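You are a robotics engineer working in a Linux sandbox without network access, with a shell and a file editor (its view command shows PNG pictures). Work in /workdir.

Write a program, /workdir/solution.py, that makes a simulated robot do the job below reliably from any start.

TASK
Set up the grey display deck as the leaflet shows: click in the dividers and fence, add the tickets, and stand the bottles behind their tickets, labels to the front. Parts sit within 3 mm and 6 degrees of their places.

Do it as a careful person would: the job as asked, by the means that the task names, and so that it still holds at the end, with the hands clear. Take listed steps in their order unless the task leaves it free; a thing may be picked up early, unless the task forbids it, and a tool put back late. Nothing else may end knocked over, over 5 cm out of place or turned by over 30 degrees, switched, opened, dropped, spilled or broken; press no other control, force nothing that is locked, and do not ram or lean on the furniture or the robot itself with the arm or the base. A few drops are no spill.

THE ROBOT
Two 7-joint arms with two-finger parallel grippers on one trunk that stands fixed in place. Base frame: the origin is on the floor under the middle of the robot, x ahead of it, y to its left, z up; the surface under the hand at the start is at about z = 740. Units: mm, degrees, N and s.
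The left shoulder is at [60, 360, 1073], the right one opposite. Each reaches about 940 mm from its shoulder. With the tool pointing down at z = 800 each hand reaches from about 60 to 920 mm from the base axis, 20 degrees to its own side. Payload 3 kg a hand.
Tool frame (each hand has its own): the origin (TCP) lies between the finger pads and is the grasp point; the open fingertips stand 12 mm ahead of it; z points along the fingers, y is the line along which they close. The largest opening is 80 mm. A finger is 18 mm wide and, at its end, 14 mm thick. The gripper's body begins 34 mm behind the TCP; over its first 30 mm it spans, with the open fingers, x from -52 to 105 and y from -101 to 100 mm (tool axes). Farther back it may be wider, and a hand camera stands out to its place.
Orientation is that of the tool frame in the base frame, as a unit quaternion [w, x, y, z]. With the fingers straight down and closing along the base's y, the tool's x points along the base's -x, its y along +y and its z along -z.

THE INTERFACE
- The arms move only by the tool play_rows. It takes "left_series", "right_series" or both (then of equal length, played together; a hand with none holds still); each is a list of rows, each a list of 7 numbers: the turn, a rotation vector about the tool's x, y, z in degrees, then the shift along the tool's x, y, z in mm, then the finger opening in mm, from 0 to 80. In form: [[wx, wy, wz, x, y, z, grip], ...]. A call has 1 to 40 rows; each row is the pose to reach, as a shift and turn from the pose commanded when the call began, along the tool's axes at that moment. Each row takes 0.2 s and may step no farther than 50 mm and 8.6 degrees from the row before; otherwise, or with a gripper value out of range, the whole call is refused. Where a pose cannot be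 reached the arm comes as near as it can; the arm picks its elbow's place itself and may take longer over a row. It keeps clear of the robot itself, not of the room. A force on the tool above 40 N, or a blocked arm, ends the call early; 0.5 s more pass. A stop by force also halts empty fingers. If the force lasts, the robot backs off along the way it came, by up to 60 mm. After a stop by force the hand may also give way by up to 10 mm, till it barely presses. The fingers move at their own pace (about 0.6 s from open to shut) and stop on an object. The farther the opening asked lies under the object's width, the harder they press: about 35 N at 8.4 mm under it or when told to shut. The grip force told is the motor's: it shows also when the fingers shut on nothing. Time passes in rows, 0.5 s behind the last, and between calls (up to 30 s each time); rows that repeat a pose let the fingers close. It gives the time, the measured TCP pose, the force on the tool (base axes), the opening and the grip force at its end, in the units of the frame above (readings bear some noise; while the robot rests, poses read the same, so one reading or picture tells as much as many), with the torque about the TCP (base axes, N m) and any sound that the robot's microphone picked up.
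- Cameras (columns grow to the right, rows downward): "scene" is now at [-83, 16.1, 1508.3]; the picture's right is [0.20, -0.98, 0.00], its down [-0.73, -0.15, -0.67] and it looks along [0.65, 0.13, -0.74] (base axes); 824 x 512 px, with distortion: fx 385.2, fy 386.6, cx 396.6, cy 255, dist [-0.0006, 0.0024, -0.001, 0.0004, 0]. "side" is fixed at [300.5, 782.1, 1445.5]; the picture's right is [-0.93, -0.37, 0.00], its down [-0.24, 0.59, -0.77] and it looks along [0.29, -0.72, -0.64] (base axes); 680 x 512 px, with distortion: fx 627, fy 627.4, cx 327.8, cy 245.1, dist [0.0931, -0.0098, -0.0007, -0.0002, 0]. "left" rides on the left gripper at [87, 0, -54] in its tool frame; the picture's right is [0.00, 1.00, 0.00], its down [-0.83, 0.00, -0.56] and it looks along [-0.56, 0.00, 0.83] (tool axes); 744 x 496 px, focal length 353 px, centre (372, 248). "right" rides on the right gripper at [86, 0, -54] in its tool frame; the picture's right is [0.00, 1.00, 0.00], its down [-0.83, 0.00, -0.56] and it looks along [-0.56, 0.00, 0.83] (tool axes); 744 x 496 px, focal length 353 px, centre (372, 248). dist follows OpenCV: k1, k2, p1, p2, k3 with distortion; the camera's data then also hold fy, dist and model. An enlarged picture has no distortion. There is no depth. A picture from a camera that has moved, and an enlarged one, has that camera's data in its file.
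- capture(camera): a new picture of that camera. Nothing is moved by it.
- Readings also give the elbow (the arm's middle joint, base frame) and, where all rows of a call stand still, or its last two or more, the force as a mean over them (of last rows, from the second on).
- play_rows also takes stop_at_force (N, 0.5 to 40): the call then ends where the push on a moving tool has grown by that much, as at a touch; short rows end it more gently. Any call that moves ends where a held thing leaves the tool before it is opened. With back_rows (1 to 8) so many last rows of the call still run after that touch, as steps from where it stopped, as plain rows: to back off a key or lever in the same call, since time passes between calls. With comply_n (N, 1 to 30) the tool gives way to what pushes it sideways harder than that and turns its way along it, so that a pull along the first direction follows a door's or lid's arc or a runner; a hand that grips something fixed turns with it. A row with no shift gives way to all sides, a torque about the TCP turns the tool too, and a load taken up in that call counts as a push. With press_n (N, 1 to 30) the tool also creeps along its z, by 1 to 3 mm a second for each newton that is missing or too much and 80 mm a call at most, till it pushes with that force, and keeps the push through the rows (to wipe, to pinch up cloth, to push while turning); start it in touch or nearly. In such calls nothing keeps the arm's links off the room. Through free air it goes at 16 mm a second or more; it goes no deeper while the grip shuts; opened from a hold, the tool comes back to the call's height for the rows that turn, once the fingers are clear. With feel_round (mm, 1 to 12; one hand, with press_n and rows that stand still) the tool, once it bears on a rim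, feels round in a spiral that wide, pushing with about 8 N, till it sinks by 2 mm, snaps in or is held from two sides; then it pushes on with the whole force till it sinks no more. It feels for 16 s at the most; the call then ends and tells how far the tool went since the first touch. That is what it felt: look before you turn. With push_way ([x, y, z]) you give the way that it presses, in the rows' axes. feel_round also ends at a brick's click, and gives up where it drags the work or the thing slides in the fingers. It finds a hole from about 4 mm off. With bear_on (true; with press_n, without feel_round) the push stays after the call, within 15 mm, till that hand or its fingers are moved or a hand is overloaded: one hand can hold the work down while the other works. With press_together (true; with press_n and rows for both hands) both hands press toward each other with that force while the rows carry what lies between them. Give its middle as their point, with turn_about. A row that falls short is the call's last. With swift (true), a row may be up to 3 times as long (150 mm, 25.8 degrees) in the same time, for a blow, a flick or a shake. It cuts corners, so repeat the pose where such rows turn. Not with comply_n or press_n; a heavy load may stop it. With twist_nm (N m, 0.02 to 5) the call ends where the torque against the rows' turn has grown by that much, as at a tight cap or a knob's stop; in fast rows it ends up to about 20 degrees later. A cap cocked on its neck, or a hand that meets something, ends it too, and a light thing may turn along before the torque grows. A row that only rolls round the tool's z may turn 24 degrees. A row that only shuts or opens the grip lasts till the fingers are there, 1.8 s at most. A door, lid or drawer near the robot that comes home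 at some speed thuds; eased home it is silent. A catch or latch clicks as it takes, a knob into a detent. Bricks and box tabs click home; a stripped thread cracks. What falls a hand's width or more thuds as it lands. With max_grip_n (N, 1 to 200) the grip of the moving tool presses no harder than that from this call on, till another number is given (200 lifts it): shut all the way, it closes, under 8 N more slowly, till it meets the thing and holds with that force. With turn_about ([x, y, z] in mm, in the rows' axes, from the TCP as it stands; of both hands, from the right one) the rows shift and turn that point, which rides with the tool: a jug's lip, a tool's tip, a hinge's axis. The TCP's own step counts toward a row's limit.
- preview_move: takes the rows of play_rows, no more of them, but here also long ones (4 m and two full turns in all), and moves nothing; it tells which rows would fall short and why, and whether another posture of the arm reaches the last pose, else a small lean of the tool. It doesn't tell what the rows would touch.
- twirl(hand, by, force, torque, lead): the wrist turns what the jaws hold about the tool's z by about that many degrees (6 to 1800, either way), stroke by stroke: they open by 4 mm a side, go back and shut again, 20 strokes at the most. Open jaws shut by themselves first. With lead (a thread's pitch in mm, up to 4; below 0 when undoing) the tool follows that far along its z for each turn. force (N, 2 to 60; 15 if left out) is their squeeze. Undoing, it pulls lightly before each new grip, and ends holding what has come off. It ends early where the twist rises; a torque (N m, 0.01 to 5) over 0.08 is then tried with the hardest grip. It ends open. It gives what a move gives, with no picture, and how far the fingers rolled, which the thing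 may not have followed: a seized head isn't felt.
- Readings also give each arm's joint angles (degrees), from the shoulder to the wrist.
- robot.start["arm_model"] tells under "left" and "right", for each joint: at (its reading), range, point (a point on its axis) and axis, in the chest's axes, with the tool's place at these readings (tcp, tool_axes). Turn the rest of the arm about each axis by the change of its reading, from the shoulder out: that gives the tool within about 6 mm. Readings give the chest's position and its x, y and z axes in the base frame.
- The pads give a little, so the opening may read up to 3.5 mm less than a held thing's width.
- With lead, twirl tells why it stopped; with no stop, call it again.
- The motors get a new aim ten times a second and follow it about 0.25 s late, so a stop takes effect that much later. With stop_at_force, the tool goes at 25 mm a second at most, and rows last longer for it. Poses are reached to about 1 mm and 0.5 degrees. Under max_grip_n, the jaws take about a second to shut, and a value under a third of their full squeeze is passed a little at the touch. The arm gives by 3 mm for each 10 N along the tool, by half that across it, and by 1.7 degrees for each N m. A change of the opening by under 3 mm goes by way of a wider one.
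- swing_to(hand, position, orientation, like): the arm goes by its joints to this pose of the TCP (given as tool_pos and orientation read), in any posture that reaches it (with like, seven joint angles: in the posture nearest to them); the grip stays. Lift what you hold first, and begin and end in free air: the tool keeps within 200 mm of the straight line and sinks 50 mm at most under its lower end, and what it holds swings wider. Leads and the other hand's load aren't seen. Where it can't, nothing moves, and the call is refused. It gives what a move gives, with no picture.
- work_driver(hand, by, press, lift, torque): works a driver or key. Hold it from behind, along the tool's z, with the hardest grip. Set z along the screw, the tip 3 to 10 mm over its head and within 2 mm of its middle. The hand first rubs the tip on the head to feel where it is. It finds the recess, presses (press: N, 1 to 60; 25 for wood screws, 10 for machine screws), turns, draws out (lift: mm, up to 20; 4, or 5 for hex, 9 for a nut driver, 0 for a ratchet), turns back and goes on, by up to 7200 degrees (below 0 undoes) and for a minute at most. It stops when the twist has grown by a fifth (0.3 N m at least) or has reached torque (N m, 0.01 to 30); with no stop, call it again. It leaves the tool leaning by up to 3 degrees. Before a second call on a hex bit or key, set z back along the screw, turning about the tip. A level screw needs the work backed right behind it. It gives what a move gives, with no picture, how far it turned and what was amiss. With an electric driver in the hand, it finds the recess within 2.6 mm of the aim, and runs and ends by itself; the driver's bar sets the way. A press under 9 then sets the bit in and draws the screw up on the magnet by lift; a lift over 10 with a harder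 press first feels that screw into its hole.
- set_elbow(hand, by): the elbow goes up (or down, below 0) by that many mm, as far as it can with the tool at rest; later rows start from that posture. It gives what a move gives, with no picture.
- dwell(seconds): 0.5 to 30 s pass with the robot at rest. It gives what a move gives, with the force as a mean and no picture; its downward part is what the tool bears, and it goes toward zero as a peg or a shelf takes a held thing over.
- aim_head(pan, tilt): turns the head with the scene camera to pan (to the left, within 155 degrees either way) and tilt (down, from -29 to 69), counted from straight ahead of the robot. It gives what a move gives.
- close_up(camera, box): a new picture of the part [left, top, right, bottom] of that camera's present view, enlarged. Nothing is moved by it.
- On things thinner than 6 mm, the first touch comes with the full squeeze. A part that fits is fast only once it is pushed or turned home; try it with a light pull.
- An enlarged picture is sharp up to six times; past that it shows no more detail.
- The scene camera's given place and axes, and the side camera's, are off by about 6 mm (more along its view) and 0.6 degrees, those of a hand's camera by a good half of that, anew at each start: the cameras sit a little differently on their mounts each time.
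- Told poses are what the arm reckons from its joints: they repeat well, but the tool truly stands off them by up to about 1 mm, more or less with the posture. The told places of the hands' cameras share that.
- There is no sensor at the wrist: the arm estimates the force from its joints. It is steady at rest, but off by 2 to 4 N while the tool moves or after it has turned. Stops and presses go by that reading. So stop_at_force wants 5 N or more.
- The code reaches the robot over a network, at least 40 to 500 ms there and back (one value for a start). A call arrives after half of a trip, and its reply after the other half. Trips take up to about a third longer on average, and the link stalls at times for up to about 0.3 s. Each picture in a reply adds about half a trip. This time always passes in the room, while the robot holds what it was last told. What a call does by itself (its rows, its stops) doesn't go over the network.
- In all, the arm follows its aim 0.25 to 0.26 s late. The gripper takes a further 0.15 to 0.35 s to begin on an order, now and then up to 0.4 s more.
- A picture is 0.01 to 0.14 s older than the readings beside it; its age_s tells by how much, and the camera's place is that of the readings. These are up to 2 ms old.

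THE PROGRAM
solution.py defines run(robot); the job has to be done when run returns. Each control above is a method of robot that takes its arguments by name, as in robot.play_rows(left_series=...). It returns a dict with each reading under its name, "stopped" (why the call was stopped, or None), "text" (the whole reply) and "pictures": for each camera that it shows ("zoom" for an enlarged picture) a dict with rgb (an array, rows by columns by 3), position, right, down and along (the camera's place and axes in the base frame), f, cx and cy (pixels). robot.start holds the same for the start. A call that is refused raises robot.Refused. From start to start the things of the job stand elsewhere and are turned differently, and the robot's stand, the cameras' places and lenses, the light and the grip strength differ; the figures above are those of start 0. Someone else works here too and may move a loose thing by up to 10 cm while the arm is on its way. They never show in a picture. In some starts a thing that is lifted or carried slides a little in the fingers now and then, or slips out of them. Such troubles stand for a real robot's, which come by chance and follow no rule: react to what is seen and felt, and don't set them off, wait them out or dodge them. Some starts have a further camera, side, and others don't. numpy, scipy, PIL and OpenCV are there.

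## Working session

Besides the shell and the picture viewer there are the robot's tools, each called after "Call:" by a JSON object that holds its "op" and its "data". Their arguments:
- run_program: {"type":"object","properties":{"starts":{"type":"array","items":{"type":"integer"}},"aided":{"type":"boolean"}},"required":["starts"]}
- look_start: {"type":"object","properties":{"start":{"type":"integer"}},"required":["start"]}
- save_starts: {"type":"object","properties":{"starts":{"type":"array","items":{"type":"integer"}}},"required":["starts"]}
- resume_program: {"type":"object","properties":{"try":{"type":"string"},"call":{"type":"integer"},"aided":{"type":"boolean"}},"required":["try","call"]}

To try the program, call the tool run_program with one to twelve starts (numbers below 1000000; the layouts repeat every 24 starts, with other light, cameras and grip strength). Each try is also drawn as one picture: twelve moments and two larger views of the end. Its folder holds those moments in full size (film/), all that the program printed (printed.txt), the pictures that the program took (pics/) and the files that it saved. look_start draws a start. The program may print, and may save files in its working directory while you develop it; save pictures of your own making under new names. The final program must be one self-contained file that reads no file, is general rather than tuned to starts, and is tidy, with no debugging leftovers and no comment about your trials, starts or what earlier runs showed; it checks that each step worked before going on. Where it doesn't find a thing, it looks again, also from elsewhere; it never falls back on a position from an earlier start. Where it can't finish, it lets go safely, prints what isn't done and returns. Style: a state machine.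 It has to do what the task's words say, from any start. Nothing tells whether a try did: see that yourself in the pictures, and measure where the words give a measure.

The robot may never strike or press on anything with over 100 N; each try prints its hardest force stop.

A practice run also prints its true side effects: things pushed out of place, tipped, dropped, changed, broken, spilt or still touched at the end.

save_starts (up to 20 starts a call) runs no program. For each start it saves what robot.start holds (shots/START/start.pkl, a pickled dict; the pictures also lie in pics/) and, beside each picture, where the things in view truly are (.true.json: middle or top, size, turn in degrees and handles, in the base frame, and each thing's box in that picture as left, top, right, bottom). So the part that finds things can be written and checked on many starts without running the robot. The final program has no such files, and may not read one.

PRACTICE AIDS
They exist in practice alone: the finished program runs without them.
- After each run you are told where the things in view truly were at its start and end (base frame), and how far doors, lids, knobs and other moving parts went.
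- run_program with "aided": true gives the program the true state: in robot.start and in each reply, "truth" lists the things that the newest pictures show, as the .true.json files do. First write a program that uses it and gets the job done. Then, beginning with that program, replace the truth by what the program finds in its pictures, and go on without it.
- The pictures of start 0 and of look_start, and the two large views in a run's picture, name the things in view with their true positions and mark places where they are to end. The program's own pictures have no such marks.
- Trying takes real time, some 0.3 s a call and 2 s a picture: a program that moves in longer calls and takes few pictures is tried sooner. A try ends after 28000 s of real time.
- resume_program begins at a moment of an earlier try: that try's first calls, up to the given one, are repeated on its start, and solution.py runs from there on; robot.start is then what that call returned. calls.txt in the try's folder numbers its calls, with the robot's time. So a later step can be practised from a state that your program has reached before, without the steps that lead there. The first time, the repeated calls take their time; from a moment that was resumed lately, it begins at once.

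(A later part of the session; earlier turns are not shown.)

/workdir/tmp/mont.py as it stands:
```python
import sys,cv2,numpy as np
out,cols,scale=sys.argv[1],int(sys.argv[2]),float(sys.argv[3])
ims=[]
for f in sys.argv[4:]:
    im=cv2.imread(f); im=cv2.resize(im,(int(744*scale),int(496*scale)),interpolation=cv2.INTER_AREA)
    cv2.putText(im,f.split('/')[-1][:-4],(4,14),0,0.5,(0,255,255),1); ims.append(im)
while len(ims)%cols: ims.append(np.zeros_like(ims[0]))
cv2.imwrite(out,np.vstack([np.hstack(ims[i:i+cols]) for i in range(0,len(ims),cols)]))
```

View /workdir/tmp/m1.png

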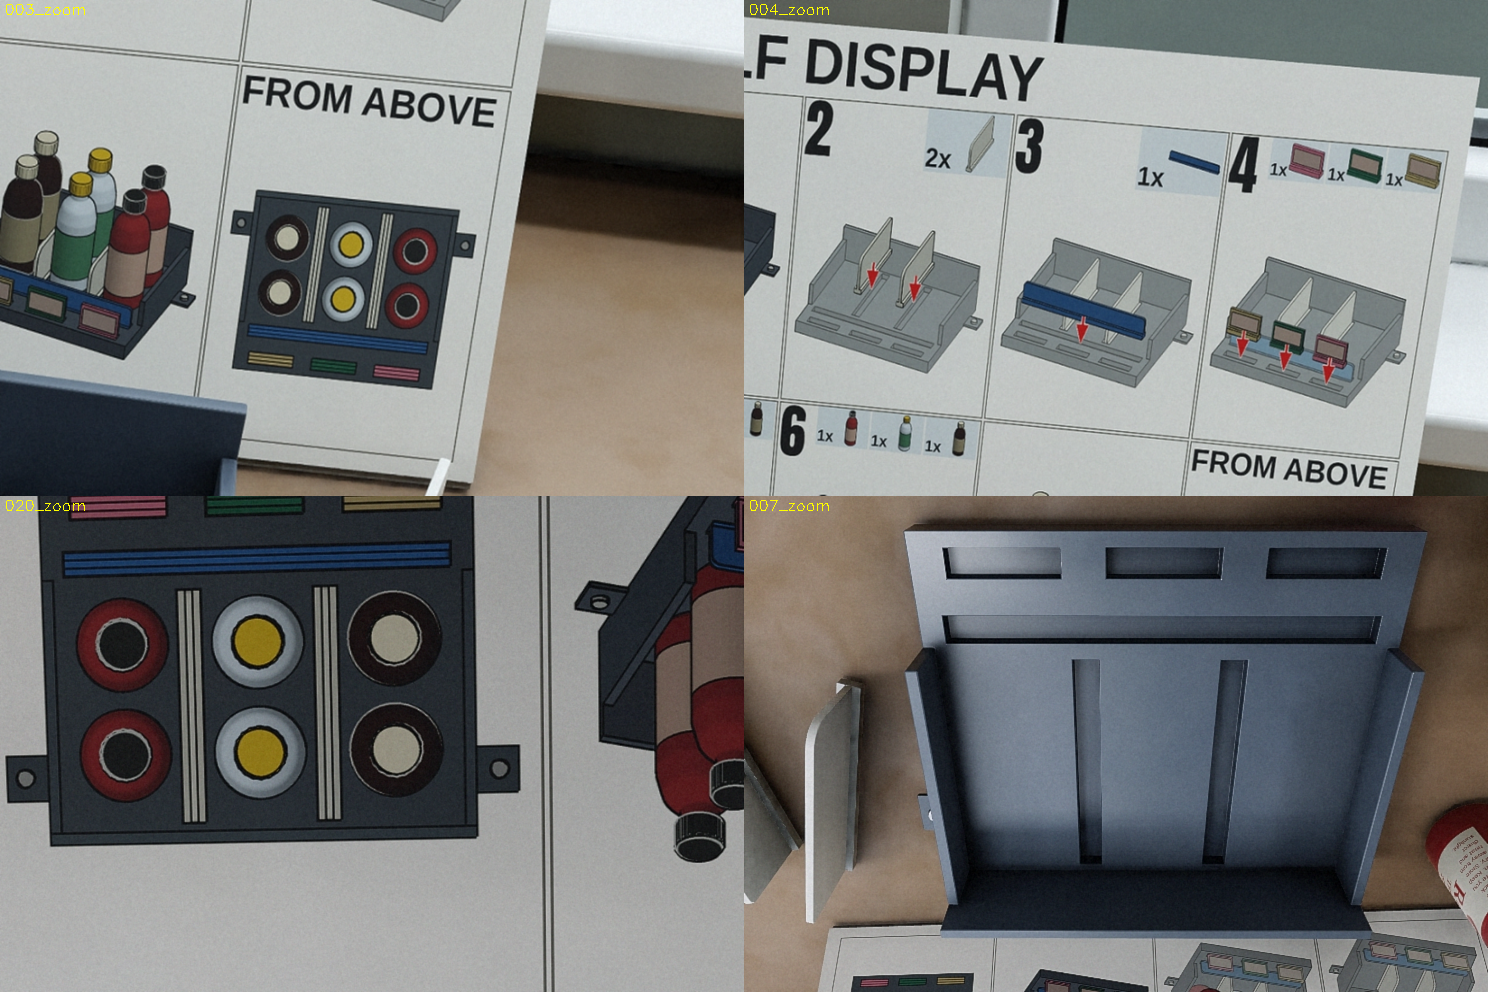

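View /workdir/tmp/m2.png

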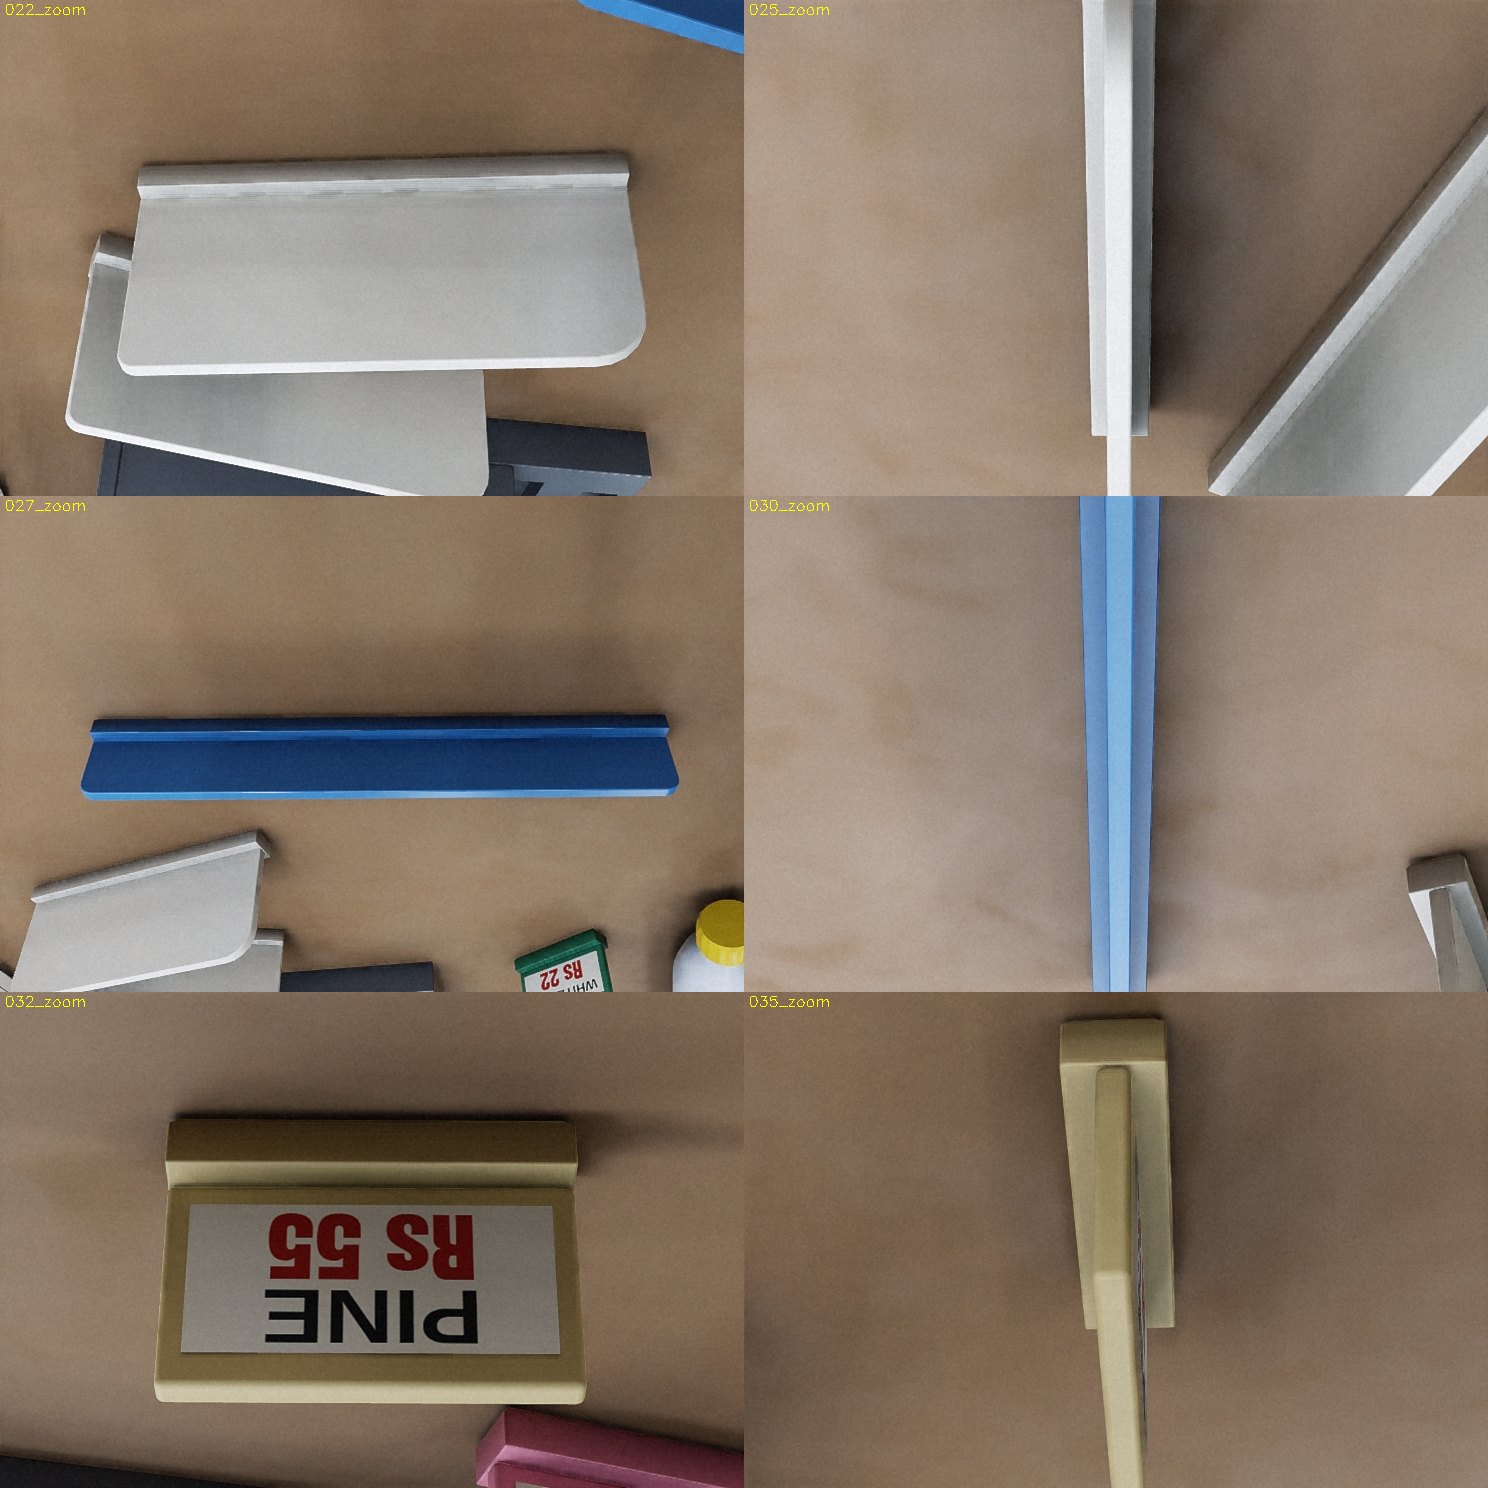

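View /workdir/tmp/m3.png

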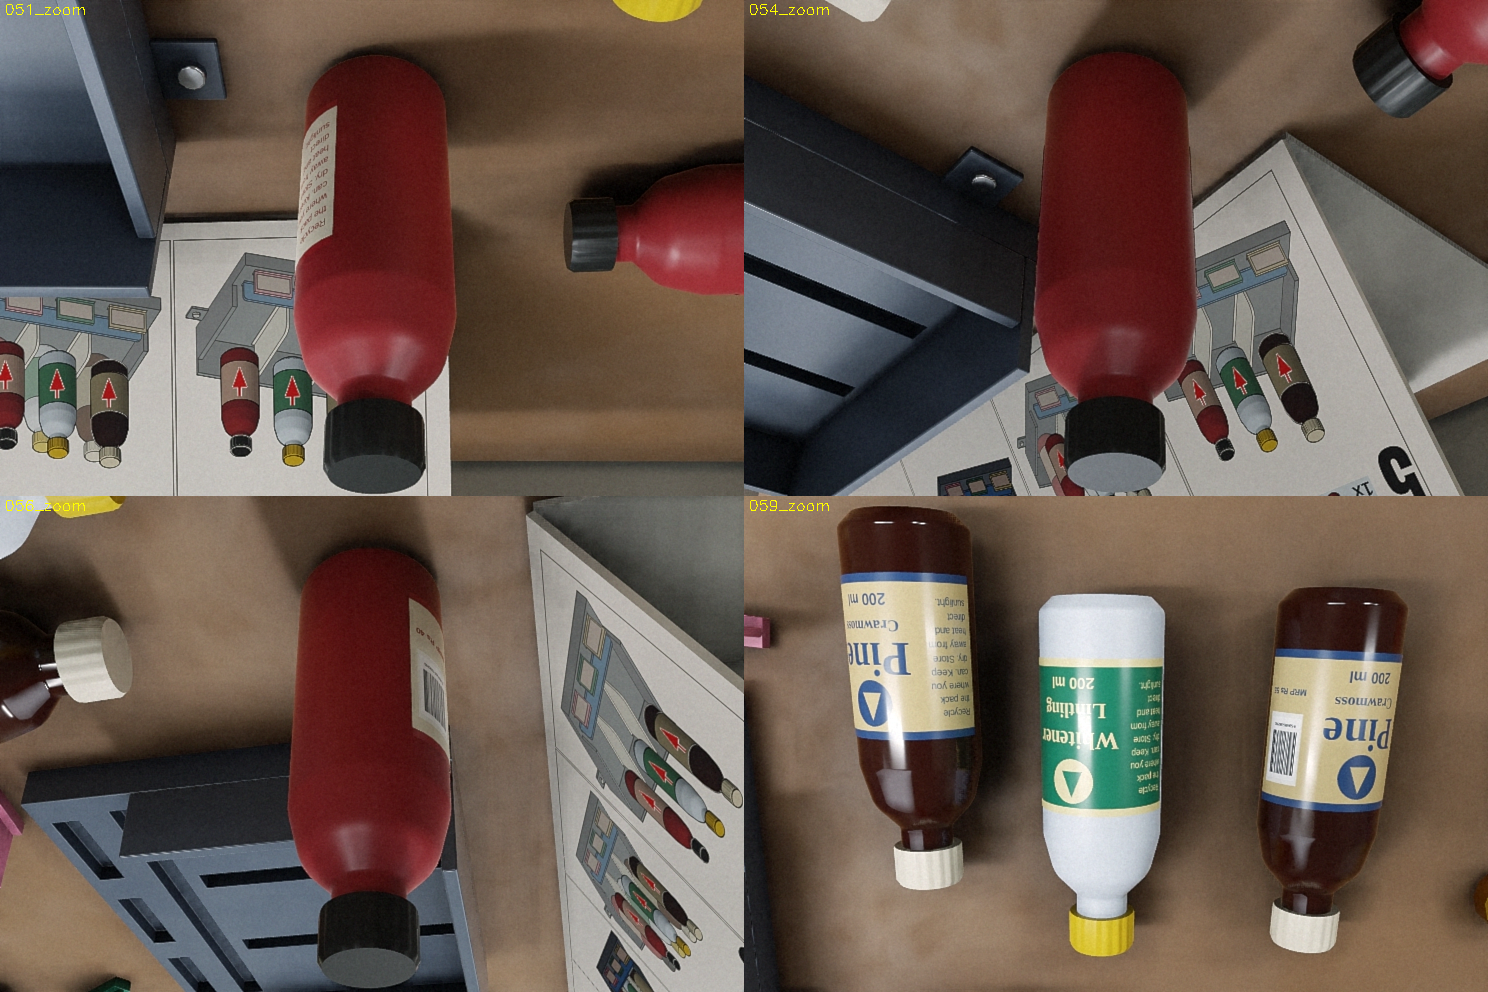

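```bash
cd /workdir
cat > tmp/common.py <<'E'
import json,cv2,numpy as np
def load(path):
    d=json.load(open(path+'.json'))
    d={k:(np.array(v) if isinstance(v,list) else v) for k,v in d.items()}
    d['rgb']=cv2.imread(path+'.png')[...,::-1].copy()
    return d
def ray(p,u,v):
    d=p['along']+p['right']*(u-p['cx'])/p['f']+p['down']*(v-p['cy'])/p['f']
    return d/np.linalg.norm(d)
def onz(p,u,v,z):
    d=ray(p,u,v); return p['position']+d*(z-p['position'][2])/d[2]
E
cat > tmp/a.py <<'E'
from common import *
p=load('../runs/005_start0/pics/007_zoom')
for z in (756,760):
  print(z)
  for n,(u,v) in dict(fr=(905,531),fl=(1426,531),t1a=(943,547),t1b=(1061,578),t2a=(1106,547),t2b=(1221,578),t3a=(1269,547),t3b=(1382,578),fa=(943,615),fb=(1375,643),d1a=(1073,660),d1b=(1102,864),d2a=(1221,660),d2b=(1225,864),wall_r=(934,649),wall_l=(1390,649),back_r=(970,869),back_l=(1335,869)).items():
    print(n,onz(p,u-744,v-496,z).round(1))
for z in (790,795,800): print([onz(p,u-744,v-496,z).round(1) for u,v in [(905,671),(917,671),(1423,671),(950,905)]])
for z in (805,810,815): print([onz(p,u-744,v-496,z).round(1) for u,v in [(942,930),(941,937),(1371,937)]])
E
cd tmp; python3 a.py; cd ../runs/005_start0/pics;  python3 /workdir/tmp/mont.py /workdir/tmp/m1.png 2 0.9 009_zoom.png 014_zoom.png 017_zoom.png 049_zoom.png
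```

```text
756
fr [591.5 -60.6 756. ]
fl [591.8 164.3 756. ]
t1a [598.  -45.1 756. ]
t1b [610.9   5.8 756. ]
t2a [598.   26.1 756. ]
t2b [611.   77.5 756. ]
t3a [598.1  97.4 756. ]
t3b [611.1 149.8 756. ]
fa [627.2 -49.5 756. ]
fb [640.5 153.2 756. ]
d1a [648.5   9.7 756. ]
d1b [770.9  22.1 756. ]
d2a [648.6  80.9 756. ]
d2b [771.1  94.3 756. ]
wall_r [643.1 -56.2 756. ]
wall_l [643.4 161.  756. ]
back_r [774.5 -55.8 756. ]
back_l [774.9 159.6 756. ]
760
fr [590.9 -59.4 760. ]
fl [591.1 162.6 760. ]
t1a [597.3 -44.2 760. ]
t1b [610.1   6.1 760. ]
t2a [597.3  26.1 760. ]
t2b [610.1  76.9 760. ]
t3a [597.4  96.5 760. ]
t3b [610.2 148.2 760. ]
fa [626.1 -48.5 760. ]
fb [639.2 151.6 760. ]
d1a [647.1  10.  760. ]
d1b [767.9  22.2 760. ]
d2a [647.2  80.2 760. ]
d2b [768.1  93.4 760. ]
wall_r [641.8 -55.1 760. ]
wall_l [642.  159.2 760. ]
back_r [771.4 -54.7 760. ]
back_l [771.8 157.9 760. ]
[array([641.5, -60.6, 790. ]), array([641.5, -55.4, 790. ]), array([641.8, 162.9, 790. ]), array([773.2, -60.3, 790. ])]
[array([639.7, -58.9, 795. ]), array([639.7, -53.8, 795. ]), array([640. , 160.4, 795. ]), array([769. , -58.6, 795. ])]
[array([637.9, -57.2, 800. ]), array([637.9, -52.2, 800. ]), array([638.2, 158. , 800. ]), array([764.7, -56.9, 800. ])]
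[array([777.7, -62. , 805. ]), array([782.8, -63.3, 805. ]), array([783.2, 166.6, 805. ])]
[array([773.2, -60.2, 810. ]), array([778.1, -61.4, 810. ]), array([778.5, 163.9, 810. ])]
[array([768.6, -58.4, 815. ]), array([773.4, -59.6, 815. ]), array([773.8, 161.3, 815. ])]
```

View /workdir/tmp/m1.png

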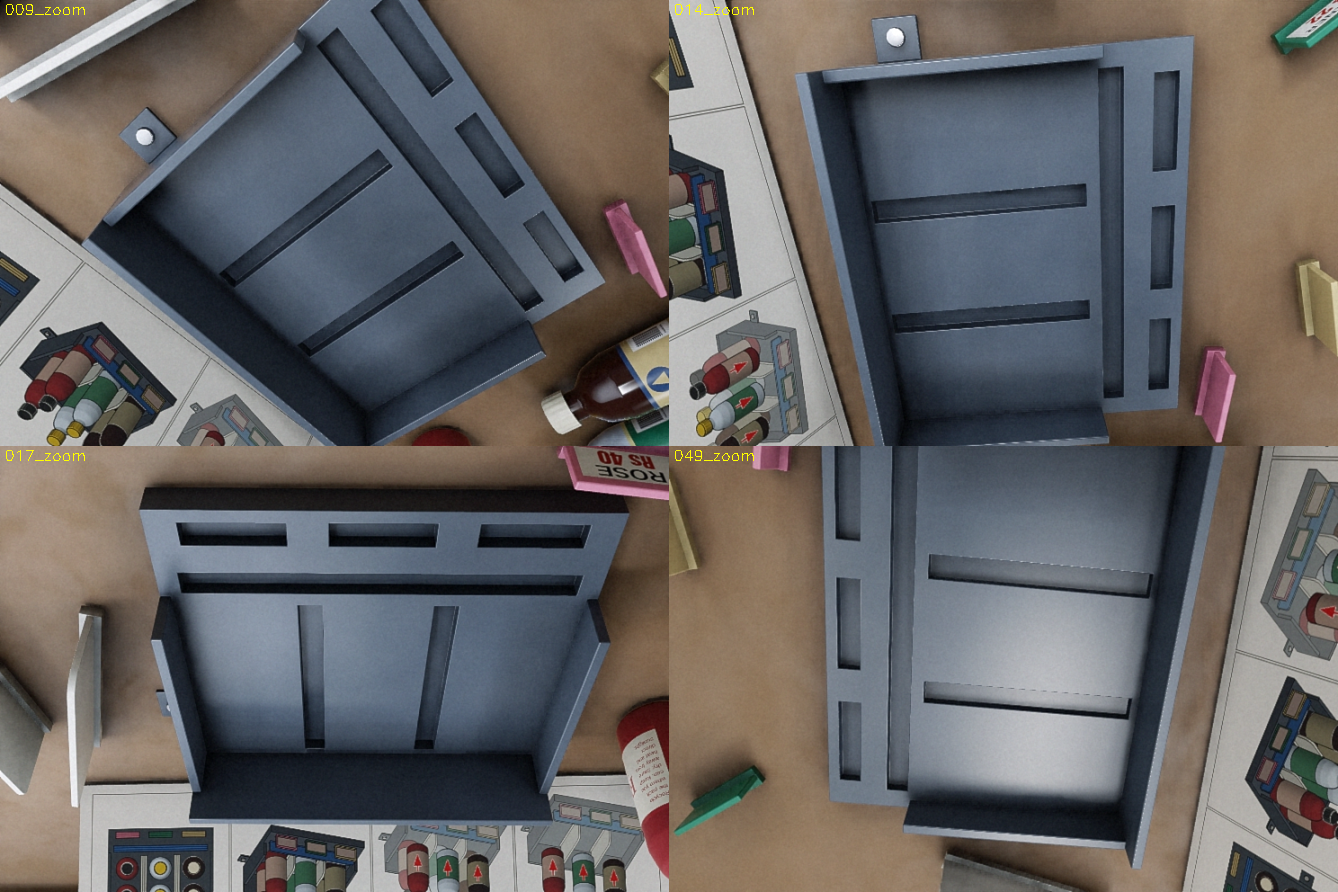

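```bash
cd /workdir; cat > src/a_geometry.py <<'E'
import itertools
from dataclasses import dataclass, field

import cv2
import numpy as np
from scipy.spatial.transform import Rotation

# ----------------------------------------------------------------------------
# Geometry (mm and degrees throughout)
# ----------------------------------------------------------------------------

X, Y, Z = np.eye(3)


def turn(vector):
    """Rotation matrix of a rotation vector in degrees."""
    return cv2.Rodrigues(np.radians(np.asarray(vector, float)))[0]


def turn_vector(matrix):
    return Rotation.from_matrix(matrix).as_rotvec(degrees=True)


def unit(v):
    v = np.asarray(v, float)
    return v / np.maximum(np.linalg.norm(v, axis=-1, keepdims=True), 1e-9)


def wrap(angle, period=360.0):
    return (angle + period / 2) % period - period / 2


def heading(v):
    return float(np.degrees(np.arctan2(v[1], v[0])))


def angle_between(a, b):
    return float(np.degrees(np.arccos(np.clip(unit(a) @ unit(b), -1, 1))))


class Pose:
    """A frame: its origin p and its axes, the columns of R."""

    def __init__(self, p=(0, 0, 0), R=np.eye(3)):
        self.p, self.R = np.array(p, float), np.array(R, float)

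    @staticmethod
    def level(x, y, z, yaw=0.0):
        return Pose((x, y, z), turn(Z * yaw))

    @staticmethod
    def of(six):
        return Pose(six[:3], turn(six[3:]))

    def __matmul__(self, other):
        return Pose(self.place(other.p), self.R @ other.R)

    def inverse(self):
        return Pose(-self.p @ self.R, self.R.T)

    def place(self, points):
        return np.asarray(points) @ self.R.T + self.p

    def local(self, points):
        return (np.asarray(points) - self.p) @ self.R

    def shifted(self, by):
        return Pose(self.p + by, self.R)

    def six(self):
        return np.r_[self.p, turn_vector(self.R)]

    @property
    def yaw(self):
        return heading(self.R[:, 0])

    @property
    def lean(self):
        return angle_between(self.R[:, 2], Z)


def solve(residuals, start, rounds=4):
    """Gauss-Newton steps on a function that returns weighted residuals."""
    x = np.array(start, float)
    for _ in range(rounds):
        r = residuals(x)
        jacobian = np.column_stack([(residuals(x + 1e-3 * e) - r) / 1e-3 for e in np.eye(len(x))])
        x -= np.linalg.lstsq(jacobian, r, rcond=None)[0]
    return x


E
cat > src/b_shapes.py <<'E'
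# ----------------------------------------------------------------------------
# Shapes of the kit
# ----------------------------------------------------------------------------

def box_distance(points, boxes):
    """Signed distance to a union of boxes, each given as (low corner, high corner)."""
    best = np.inf
    for low, high in boxes:
        d = np.maximum(np.subtract(low, points), np.subtract(points, high))
        best = np.minimum(best, np.linalg.norm(np.maximum(d, 0), axis=-1) + np.minimum(d.max(-1), 0))
    return best


def trace(corners, spacing, closed=False):
    """Points along a polyline, each followed by its direction."""
    corners = np.array(corners, float)
    ends = np.roll(corners, -1, 0) if closed else corners[1:]
    rows = []
    for a, b in zip(corners, ends):
        n = max(1, round(np.linalg.norm(b - a) / spacing))
        rows += [np.r_[a + (b - a) * (i + 0.5) / n, unit(b - a)] for i in range(n)]
    return np.array(rows)


def rectangle(x0, x1, y0, y1, z, spacing):
    return trace([(x0, y0, z), (x1, y0, z), (x1, y1, z), (x0, y1, z)], spacing, closed=True)


class BoxShape:
    """A body made of boxes, with sample points on its sharp edges."""
    boxes, lines = [], None

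    def distance(self, points):
        return box_distance(points, self.boxes)

    def edges(self, eye):
        return self.lines[:, :3], self.lines[:, 3:]

    @property
    def bounds(self):
        corners = np.array(self.boxes, float)
        return corners[:, 0].min(0), corners[:, 1].max(0)


class DeckShape(BoxShape):
    """Origin: middle of the front edge of the floor; x runs to the back, y to the left."""
    HEIGHT, HALF_WIDTH, DEPTH, WALL = 20.0, 111.0, 187.0, 5.0
    SIDE_START, SIDE_HEIGHT, BACK_HEIGHT = 50.0, 35.0, 54.0
    TICKET_X, FENCE_X, DIVIDER_X, LANE, PLAY = 12.7, 41.7, 116.6, 70.5, 0.4

    def __init__(self):
        w, back, wall = self.HALF_WIDTH, self.DEPTH - self.WALL, self.WALL
        self.boxes = [((0, -w, -self.HEIGHT), (self.DEPTH, w, 0)),
                      ((back, -w, 0), (self.DEPTH, w, self.BACK_HEIGHT)),
                      ((self.SIDE_START, -w, 0), (back, wall - w, self.SIDE_HEIGHT)),
                      ((self.SIDE_START, w - wall, 0), (back, w, self.SIDE_HEIGHT))]
        slots = [(self.TICKET_X, k * self.LANE, 6, 25) for k in (-1, 0, 1)]
        slots += [(self.FENCE_X, 0, 6, 100)] + [(self.DIVIDER_X, k * self.LANE / 2, 60, 6) for k in (-1, 1)]
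        lines = [rectangle(x - a - self.PLAY, x + a + self.PLAY, y - b - self.PLAY, y + b + self.PLAY, 0, 5)
                 for x, y, a, b in slots]
        lines.append(trace([(self.SIDE_START, -w, 0), (0, -w, 0), (0, w, 0), (self.SIDE_START, w, 0)], 5))
        lines += [rectangle(low[0], high[0], low[1], high[1], high[2], 8) for low, high in self.boxes[1:]]
        self.lines = np.vstack(lines)


class PlateShape(BoxShape):
    """A thin plate on a wider foot. Origin under its middle; x runs along it, z up."""
    FOOT_WIDTH, FOOT_HEIGHT, THICKNESS = 12.0, 8.0, 4.0

    def __init__(self, length, height, back_radius, front_radius):
        self.length, self.height = length, height
        a, b, t, foot = length / 2, self.FOOT_WIDTH / 2, self.THICKNESS / 2, self.FOOT_HEIGHT
        self.boxes = [((-a, -b, 0), (a, b, foot)),
                      ((-a, -t, 0), (a - front_radius, t, height)),
                      ((-a, -t, 0), (a - 0.3 * front_radius, t, height - 0.3 * front_radius)),
                      ((-a, -t, 0), (a, t, height - front_radius))]
        arc = np.radians(np.linspace(0, 90, 6))
        outline = [(-a, foot)]
        outline += [(-a + back_radius * (1 - np.cos(s)), height - back_radius * (1 - np.sin(s))) for s in arc]
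        outline += [(a - front_radius * (1 - np.sin(s)), height - front_radius * (1 - np.cos(s))) for s in arc]
        outline += [(a, foot)]
        spacing = 2 + length / 80
        lines = [trace([(x, y, z) for x, z in outline], spacing) for y in (-t, t)]
        lines += [rectangle(-a, a, -b, b, foot, spacing)]
        lines += [trace([(x, y, 1), (x, y, foot)], spacing) for x in (-a, a) for y in (-b, b)]
        self.lines = np.vstack(lines)


E
cat > src/c_vision.py <<'E'
# ----------------------------------------------------------------------------
# Pictures, and fitting shapes to their edges
# ----------------------------------------------------------------------------

@dataclass
class Mount:
    """How a camera truly sits, relative to its told place."""
    error: Pose = field(default_factory=Pose)


def sample(image, uv):
    """Bilinear samples of an image at pixel positions of any shape; zero outside it."""
    flat = np.nan_to_num(uv.reshape(-1, 2)).astype(np.float32)
    count = len(flat)
    flat = np.pad(flat, ((0, -count % 1024 + 1024), (0, 0))).reshape(-1, 1024, 2)
    values = cv2.remap(image, flat, None, cv2.INTER_LINEAR)
    return values.reshape((-1,) + image.shape[2:])[:count].reshape(uv.shape[:-1] + image.shape[2:])


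class View:
    """One picture, free of distortion, with the camera that took it."""

    def __init__(self, picture, mount, blockers=()):
        axes = np.column_stack([picture["right"], picture["down"], picture["along"]])
        self.told = Pose(picture["position"], Rotation.from_matrix(axes).as_matrix())
        self.mount, self.blockers = mount, list(blockers)
        self.f = float(picture["f"])
        self.centre = np.array([picture["cx"], picture["cy"]]) - 0.5
        rgb = np.ascontiguousarray(picture["rgb"])
        if "dist" in picture:
            (cx, cy), f = self.centre, self.f
            rgb = cv2.undistort(rgb, np.array([[f, 0, cx], [0, picture["fy"], cy], [0, 0, 1]]),
                                np.array(picture["dist"], float), None,
                                np.array([[f, 0, cx], [0, f, cy], [0, 0, 1]]))
        self.rgb = rgb.astype(np.float32)
        self.size = np.array(rgb.shape[1::-1])
        self.tone = cv2.GaussianBlur(np.log(self.rgb + 25), (0, 0), 0.8)
        self.cache = {}

    @property
    def pose(self):
        return self.told @ self.mount.error

    def project(self, points, pose=None):
        q = (pose or self.pose).local(points)
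        return self.f * q[..., :2] / np.maximum(q[..., 2:], 1.0) + self.centre

    def holds(self, uv, margin=3):
        return ((uv > margin) & (uv < self.size - 1 - margin)).all(-1)

    def scale(self, points):
        """Pixels per mm at these points."""
        return self.f / np.maximum(self.pose.local(points)[..., 2], 1.0)

    def hidden(self, points, bodies):
        """Which points lie behind one of the bodies, each a (shape, pose)."""
        hidden = np.zeros(len(points), bool)
        for shape, pose in bodies:
            start, eye = pose.local(points), pose.local(self.pose.p)
            way = unit(eye - start) + 1e-9
            low, high = shape.bounds
            a, b = (low - start) / way, (high - start) / way
            near = np.maximum(np.minimum(a, b).max(1), 0.5)
            far = np.minimum(np.maximum(a, b).min(1), np.linalg.norm(eye - start, axis=1))
            crossing = np.flatnonzero((far > near) & ~hidden)
            if len(crossing):
                steps = near[crossing, None] + (far - near)[crossing, None] * np.linspace(0, 1, 50) ** 1.5
                path = start[crossing, None] + steps[..., None] * way[crossing, None]
                hidden[crossing] = (shape.distance(path) < -0.15).any(1)
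        return hidden

    def edge_field(self, blur):
        """Edge strength and doubled direction at each pixel, smeared over blur pixels."""
        blur = round(max(blur, 0.7), 1)
        if blur not in self.cache:
            smooth = cv2.GaussianBlur(self.tone, (0, 0), min(0.5 * blur, 1.2))
            gx, gy = cv2.Scharr(smooth, -1, 1, 0) / 32, cv2.Scharr(smooth, -1, 0, 1) / 32
            xx, yy, xy = (gx * gx).mean(2), (gy * gy).mean(2), (gx * gy).mean(2)
            edges = np.dstack([xx - yy, 2 * xy]) / (xx + yy + 0.025 ** 2)[..., None]
            self.cache[blur] = cv2.GaussianBlur(edges, (0, 0), blur)
        return self.cache[blur]

    def outline(self, shape, pose, others=()):
        """The shape's edge points (in its own frame) that this view shows, and their normals in it."""
        points, ways = shape.edges(pose.local(self.pose.p))
        world = pose.place(points)
        uv = self.project(world)
        along = self.project(pose.place(points + ways)) - uv
        keep = self.holds(uv) & (np.linalg.norm(along, axis=1) > 0.15 * self.scale(world))
        keep[keep] = ~self.hidden(world[keep], [(shape, pose), *self.blockers, *others])
        return points[keep], unit(along[keep]) @ np.array([[0, 1], [-1, 0]])

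    def edge_score(self, world, normals, blur):
        """How well edges with these normals show at these points (last axis but one)."""
        doubled = np.column_stack([normals[:, 0] ** 2 - normals[:, 1] ** 2, 2 * normals.prod(1)])
        return (sample(self.edge_field(blur), self.project(world)) * doubled).sum(-1)


class Match:
    """A shape's edge points paired with the nearest clear edges, within reach mm, of one view."""

    def __init__(self, view, shape, pose, reach, others=()):
        points, normals = view.outline(shape, pose, others)
        self.view, self.expected = view, len(points)
        world = pose.place(points)
        uv, scale = view.project(world), view.scale(world)
        span = np.maximum(reach * scale, 1.5)[:, None]
        limit = np.ceil(span.max(initial=1.5)) + 1.5
        steps = np.arange(-limit, limit + 0.1, 0.5)
        line = uv[:, None] + steps[:, None] * normals[:, None]
        sideways = (normals @ np.array([[0, -1], [1, 0]]))[:, None]
        profile = sum(sample(view.tone, line + k * sideways) for k in (-3, -1.5, 0, 1.5, 3)) / 5
        slope = np.sqrt(((profile[:, 2:] - profile[:, :-2]) ** 2).mean(2))
        left, middle, right, steps = slope[:, :-2], slope[:, 1:-1], slope[:, 2:], steps[2:-2]
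        peak = (middle >= left) & (middle > right) & (middle > 0.012) & (np.abs(steps) <= span)
        merit = peak * np.sqrt(middle) * np.exp(-(steps / span) ** 2)
        best = (np.arange(len(points)), merit.argmax(1))
        bend = np.minimum(left[best] - 2 * middle[best] + right[best], -1e-9)
        offset = steps[best[1]] + 0.25 * (left[best] - right[best]) / bend
        found = (merit[best] > 0) & view.holds(uv + offset[:, None] * normals)
        self.points, self.normals, self.scale = points[found], normals[found], scale[found]
        self.target = (uv + offset[:, None] * normals)[found]
        self.strength = np.minimum(middle[best][found] / 0.04, 1.0)
        self.weights = self.strength

    def misses(self, pose, camera=None):
        """Distances in mm between the edge points at this pose and their edges."""
        uv = self.view.project(pose.place(self.points), camera)
        return ((uv - self.target) * self.normals).sum(1) / self.scale

    def reweigh(self, pose, spread, camera=None):
        self.weights = self.strength / (1 + (self.misses(pose, camera) / spread) ** 2)

    def agreeing(self, pose):
        return int((np.abs(self.misses(pose)) < np.maximum(0.5, 0.9 / self.scale)).sum())


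def refine(views, shape, pose, freedom, others=(), reaches=(3.0, 2.0, 1.2, 0.8)):
    """Fit a pose to the edges. freedom: how far it may be off along and about its own axes.
    Gives the pose and the share of its visible edge points that lie on edges."""
    freedom = np.array(freedom, float)
    free = np.eye(6)[freedom > 0] * freedom
    start, x = pose, np.zeros(len(free))
    for reach in reaches:
        matches = [Match(view, shape, pose, reach, others) for view in views]
        for _ in range(3):
            for m in matches:
                m.reweigh(pose, reach / 3)

            def residuals(x):
                moved = start @ Pose.of(x @ free)
                return np.concatenate([m.misses(moved) * m.weights / 0.6 for m in matches] + [x])
            x = solve(residuals, x, rounds=1)
            pose = start @ Pose.of(x @ free)
    return pose, sum(m.agreeing(pose) for m in matches) / max(sum(m.expected for m in matches), 30)


def slide(views, shape, pose, span, step, turns=(0,), others=()):
    """The best fit among poses shifted level by up to span mm and turned about the upright."""
    offsets = np.arange(-span, span + 0.01, step)
    shifts = np.array([(x, y, 0) for x in offsets for y in offsets])
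    best = (-np.inf, pose)
    for angle in turns:
        turned = Pose(pose.p, turn(Z * angle) @ pose.R)
        total, count = np.zeros(len(shifts)), 0
        for view in views:
            points, normals = view.outline(shape, turned, others)
            skip = 1 + len(points) // 200
            world = turned.place(points[::skip]) + shifts[:, None]
            total += view.edge_score(world, normals[::skip], 0.5 * step * view.scale(pose.p)).sum(1)
            count += world.shape[1]
        if total.max() / max(count, 20) > best[0]:
            best = (total.max() / max(count, 20), turned.shifted(shifts[total.argmax()]))
    return best[1], best[0]


E
cat > build.sh <<'E'
#!/bin/bash
# build.sh [extra file]: concatenates src/[a-z]_*.py (+ optional experiment) into solution.py
cd /workdir; cat src/[a-z]_*.py $1 > solution.py; cp solution.py tmp/sol.py
E
chmod +x build.sh; ./build.sh
cat >> tmp/common.py <<'E'
def draw(view,items,name=None,scale=1):
    im=np.clip(view.rgb,0,255).astype(np.uint8)[...,::-1].copy()
    if scale!=1: im=cv2.resize(im,None,fx=scale,fy=scale,interpolation=cv2.INTER_CUBIC)
    for shape,pose in items:
        P,n=view.outline(shape,pose)
        for u,v in (view.project(pose.place(P))+0.5)*scale-0.5: cv2.circle(im,(int(round(u*4)),int(round(v*4))),4,(0,255,255),-1,cv2.LINE_AA,2)
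    if name: cv2.putText(im,name,(4,16),0,0.55,(0,255,0),2)
    return im
def sheet(ims,cols,out,w=744):
    ims=[cv2.resize(i,(w,w*2//3),interpolation=cv2.INTER_AREA) for i in ims]
    while len(ims)%cols: ims.append(np.zeros_like(ims[0]))
    cv2.imwrite(out,np.vstack([np.hstack(ims[i:i+cols]) for i in range(0,len(ims),cols)]))
E
cat > tmp/deckfit.py <<'E'
from common import *
from sol import *
import time
mr,ml=Mount(),Mount()
views=[View(load(f'../runs/005_start0/pics/{n:03d}_zoom'),mr) for n in (7,9,11,14,17)]+[View(load(f'../runs/005_start0/pics/{n:03d}_zoom'),ml) for n in (41,43,46,49)]
D=DeckShape()
cams=[]
deck=Pose.level(590,50,760)
for v in views:
    t=time.time()
    p,s=slide([v],D,deck,15,2,(-1,0,1))
    p,q=refine([v],D,p,(10,10,10,2,2,2))
    print(p.six().round(2),round(s,2),round(q,2),round(time.time()-t,2))
    cams.append(deck@p.inverse()@v.told)
# dims: free cameras, scale fixed by told camera poses
names='HALF_WIDTH DEPTH WALL SIDE_START SIDE_HEIGHT BACK_HEIGHT TICKET_X FENCE_X DIVIDER_X LANE PLAY'.split()
import sol
def mk(d):
    for n,x in zip(names,d): setattr(DeckShape,n,x)
    return DeckShape()
d0=np.array([getattr(DeckShape,n) for n in names])
x=np.r_[d0,590,50,760,0,np.zeros(12),np.zeros(6*len(views))]
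def unpack(x):
    dk=Pose.level(*x[11:15]); 
    return dk,[v.told@Pose.of(x[15:21] if v.mount is mr else x[21:27])@Pose.of(x[27+6*i:33+6*i]) for i,v in enumerate(views)]
for it,reach in enumerate((3,2,2,1.2,1.2,.8,.8)):
    D=mk(x[:11]); 
    J=[]
    for k in range(11):
        d=x[:11].copy(); d[k]+=1e-4; J.append((mk(d).lines[:,:3]-D.lines[:,:3])/1e-4)
    J=np.array(J); d1=x[:11].copy()
    dk,cs=unpack(x)
    ms=[]
    for v,c,c0 in zip(views,cs,cams):
        P=dk@Pose() ; cam=c if it else c0
        v.mount.error=v.told.inverse()@cam
        m=Match(v,D,deck if not it else dk,reach); m.reweigh(deck if not it else dk,reach/3)
        m.idx=[np.argmin(np.abs(D.lines[:,:3]-p).sum(1)) for p in m.points]; m.p0=m.points.copy(); ms.append(m)
    def res(x):
        dk,cs=unpack(x); out=[]
        for m,c in zip(ms,cs):
            m.points=m.p0+np.tensordot(x[:11]-d1,J[:,m.idx],1)
            out.append(m.misses(dk,c)*m.weights/0.5)
        return np.concatenate(out+[x[15:27]/np.tile([3,3,3,.3,.3,.3],2),x[27:]/np.tile([.4,.4,.4,.05,.05,.05],len(views))])
    x=solve(res,x,2)
print(dict(zip(names,x[:11].round(2)))); print(x[11:15].round(2)); print(x[15:27].round(2).reshape(2,6)); print(x[27:].round(2).reshape(-1,6))
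dk,cs=unpack(x); D=mk(x[:11]); ims=[]
for v,c,m in zip(views,cs,ms):
    v.mount.error=v.told.inverse()@c; print(np.median(np.abs(m.misses(dk))).round(3),m.agreeing(dk),m.expected); ims.append(draw(v,[(D,dk)]))
sheet([ims[i] for i in (0,3)],2,'m1.png')
E
cd tmp; python3 deckfit.py
```

```text
[ 5.9095e+02  5.1570e+01  7.6189e+02  2.9000e-01  1.8800e+00 -1.4000e-01] 0.6 0.87 0.12
[ 5.8883e+02  5.3440e+01  7.6077e+02  7.9000e-01  4.0000e-01 -0.0000e+00] 0.62 0.82 0.12
[ 5.9157e+02  4.7500e+01  7.5792e+02 -6.9000e-01 -2.0000e-01 -2.1000e-01] 0.55 0.73 0.11
[ 5.8667e+02  5.4080e+01  7.5829e+02  7.8000e-01 -1.4000e-01 -2.9000e-01] 0.65 0.84 0.11
[ 5.9008e+02  5.2240e+01  7.6086e+02  1.4000e-01 -2.0000e-02 -0.0000e+00] 0.62 0.81 0.1
[5.9129e+02 5.0670e+01 7.6206e+02 2.0000e-01 1.7700e+00 3.0000e-02] 0.62 0.83 0.1
[5.9139e+02 5.2600e+01 7.6069e+02 7.1000e-01 3.4000e-01 1.5000e-01] 0.63 0.81 0.1
[ 5.8999e+02  4.7830e+01  7.5775e+02 -9.5000e-01  3.5000e-01 -1.2000e-01] 0.59 0.68 0.1
[ 5.8765e+02  4.6220e+01  7.5604e+02 -7.5000e-01  3.4000e-01  9.0000e-02] 0.52 0.77 0.1Traceback (most recent call last):
  File "/workdir/tmp/deckfit.py", line 30, in <module>
    d=x[:11].copy(); d[k]+=1e-4; J.append((mk(d).lines[:,:3]-D.lines[:,:3])/1e-4)
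                                           ~~~~~~~~~~~~~~~~~^~~~~~~~~~~~~~
ValueError: operands could not be broadcast together with shapes (466,3) (462,3) 
```

View /workdir/tmp/m1.png

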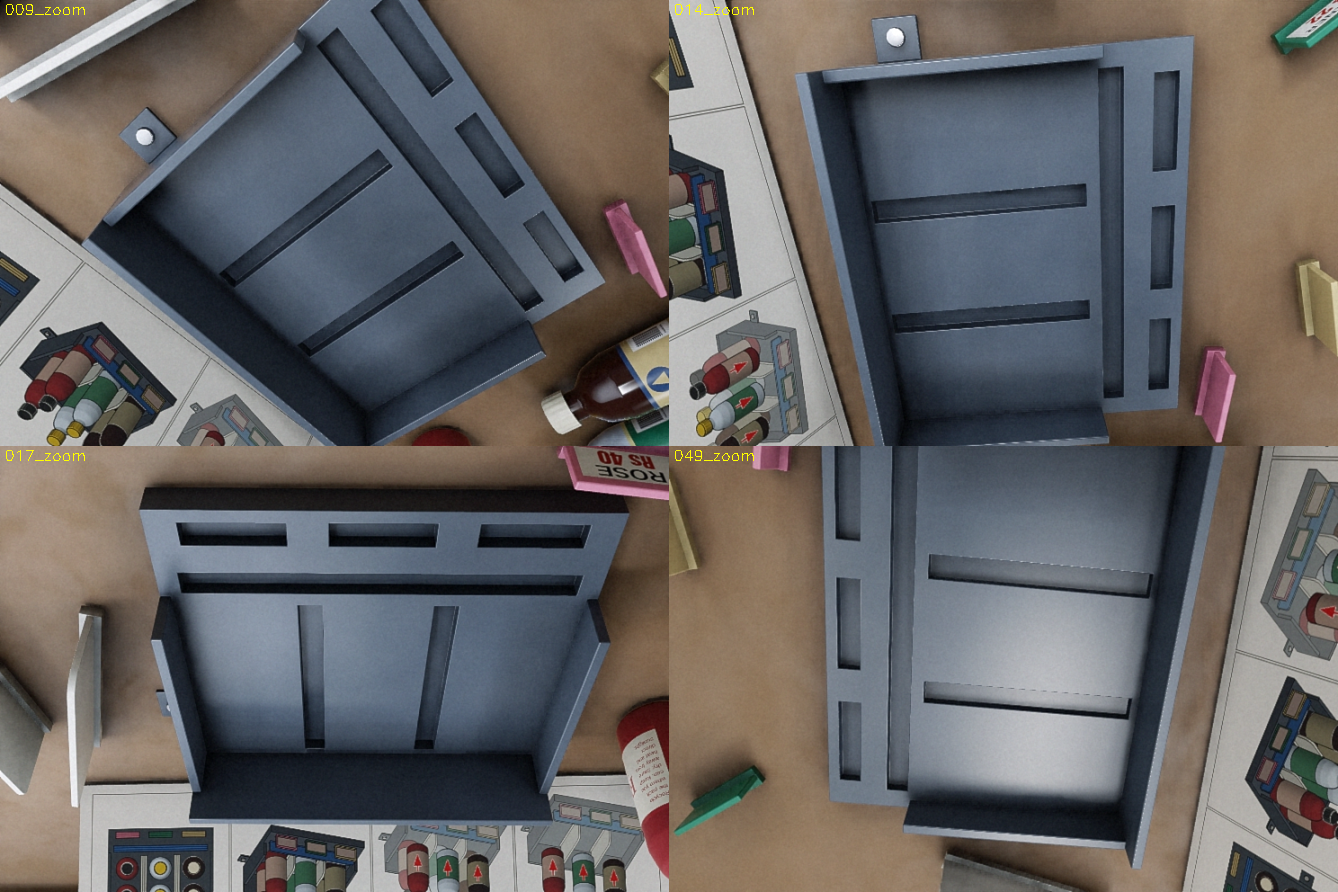

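```bash
cd /workdir/tmp; sed -i 's/^import json,cv2,numpy as np/import json,cv2,numpy as np\nnp.set_printoptions(suppress=True,linewidth=160)/' common.py; sed -i 's/^x=np.r_\[d0,/x=np.r_[d0+np.linspace(.011,.023,11),/' deckfit.py; python3 deckfit.py | tail -n +10 | sed 's/np.float64//g'
```

```text
{'HALF_WIDTH': (111.95), 'DEPTH': (186.92), 'WALL': (5.59), 'SIDE_START': (50.4), 'SIDE_HEIGHT': (31.97), 'BACK_HEIGHT': (52.02), 'TICKET_X': (12.95), 'FENCE_X': (41.98), 'DIVIDER_X': (116.54), 'LANE': (70.78), 'PLAY': (0.5)}
[587.79  50.47 757.97  -0.09]
[[ 0.12 -3.1  -0.85  0.08 -0.21 -0.14]
 [ 1.01 -2.81 -0.91  0.16 -0.19  0.03]]
[[ 0.11  0.05 -0.11 -0.    0.01  0.01]
 [-0.15 -0.01  0.48 -0.01 -0.02  0.  ]
 [ 0.17 -0.46 -0.98  0.05  0.03 -0.03]
 [ 0.    0.27  0.15 -0.02 -0.01  0.  ]
 [-0.13  0.1   0.44 -0.01 -0.02  0.02]
 [-0.23 -0.17  0.05  0.02 -0.02 -0.01]
 [ 0.13 -0.53 -0.34  0.04  0.    0.01]
 [-0.09  0.27  0.38 -0.02 -0.01 -0.01]
 [ 0.2   0.38 -0.1  -0.04  0.01  0.02]]
0.075 463 463
0.084 429 431
0.097 379 402
0.088 427 431
0.067 458 463
0.075 462 463
0.082 423 433
0.079 378 402
0.096 397 398
```

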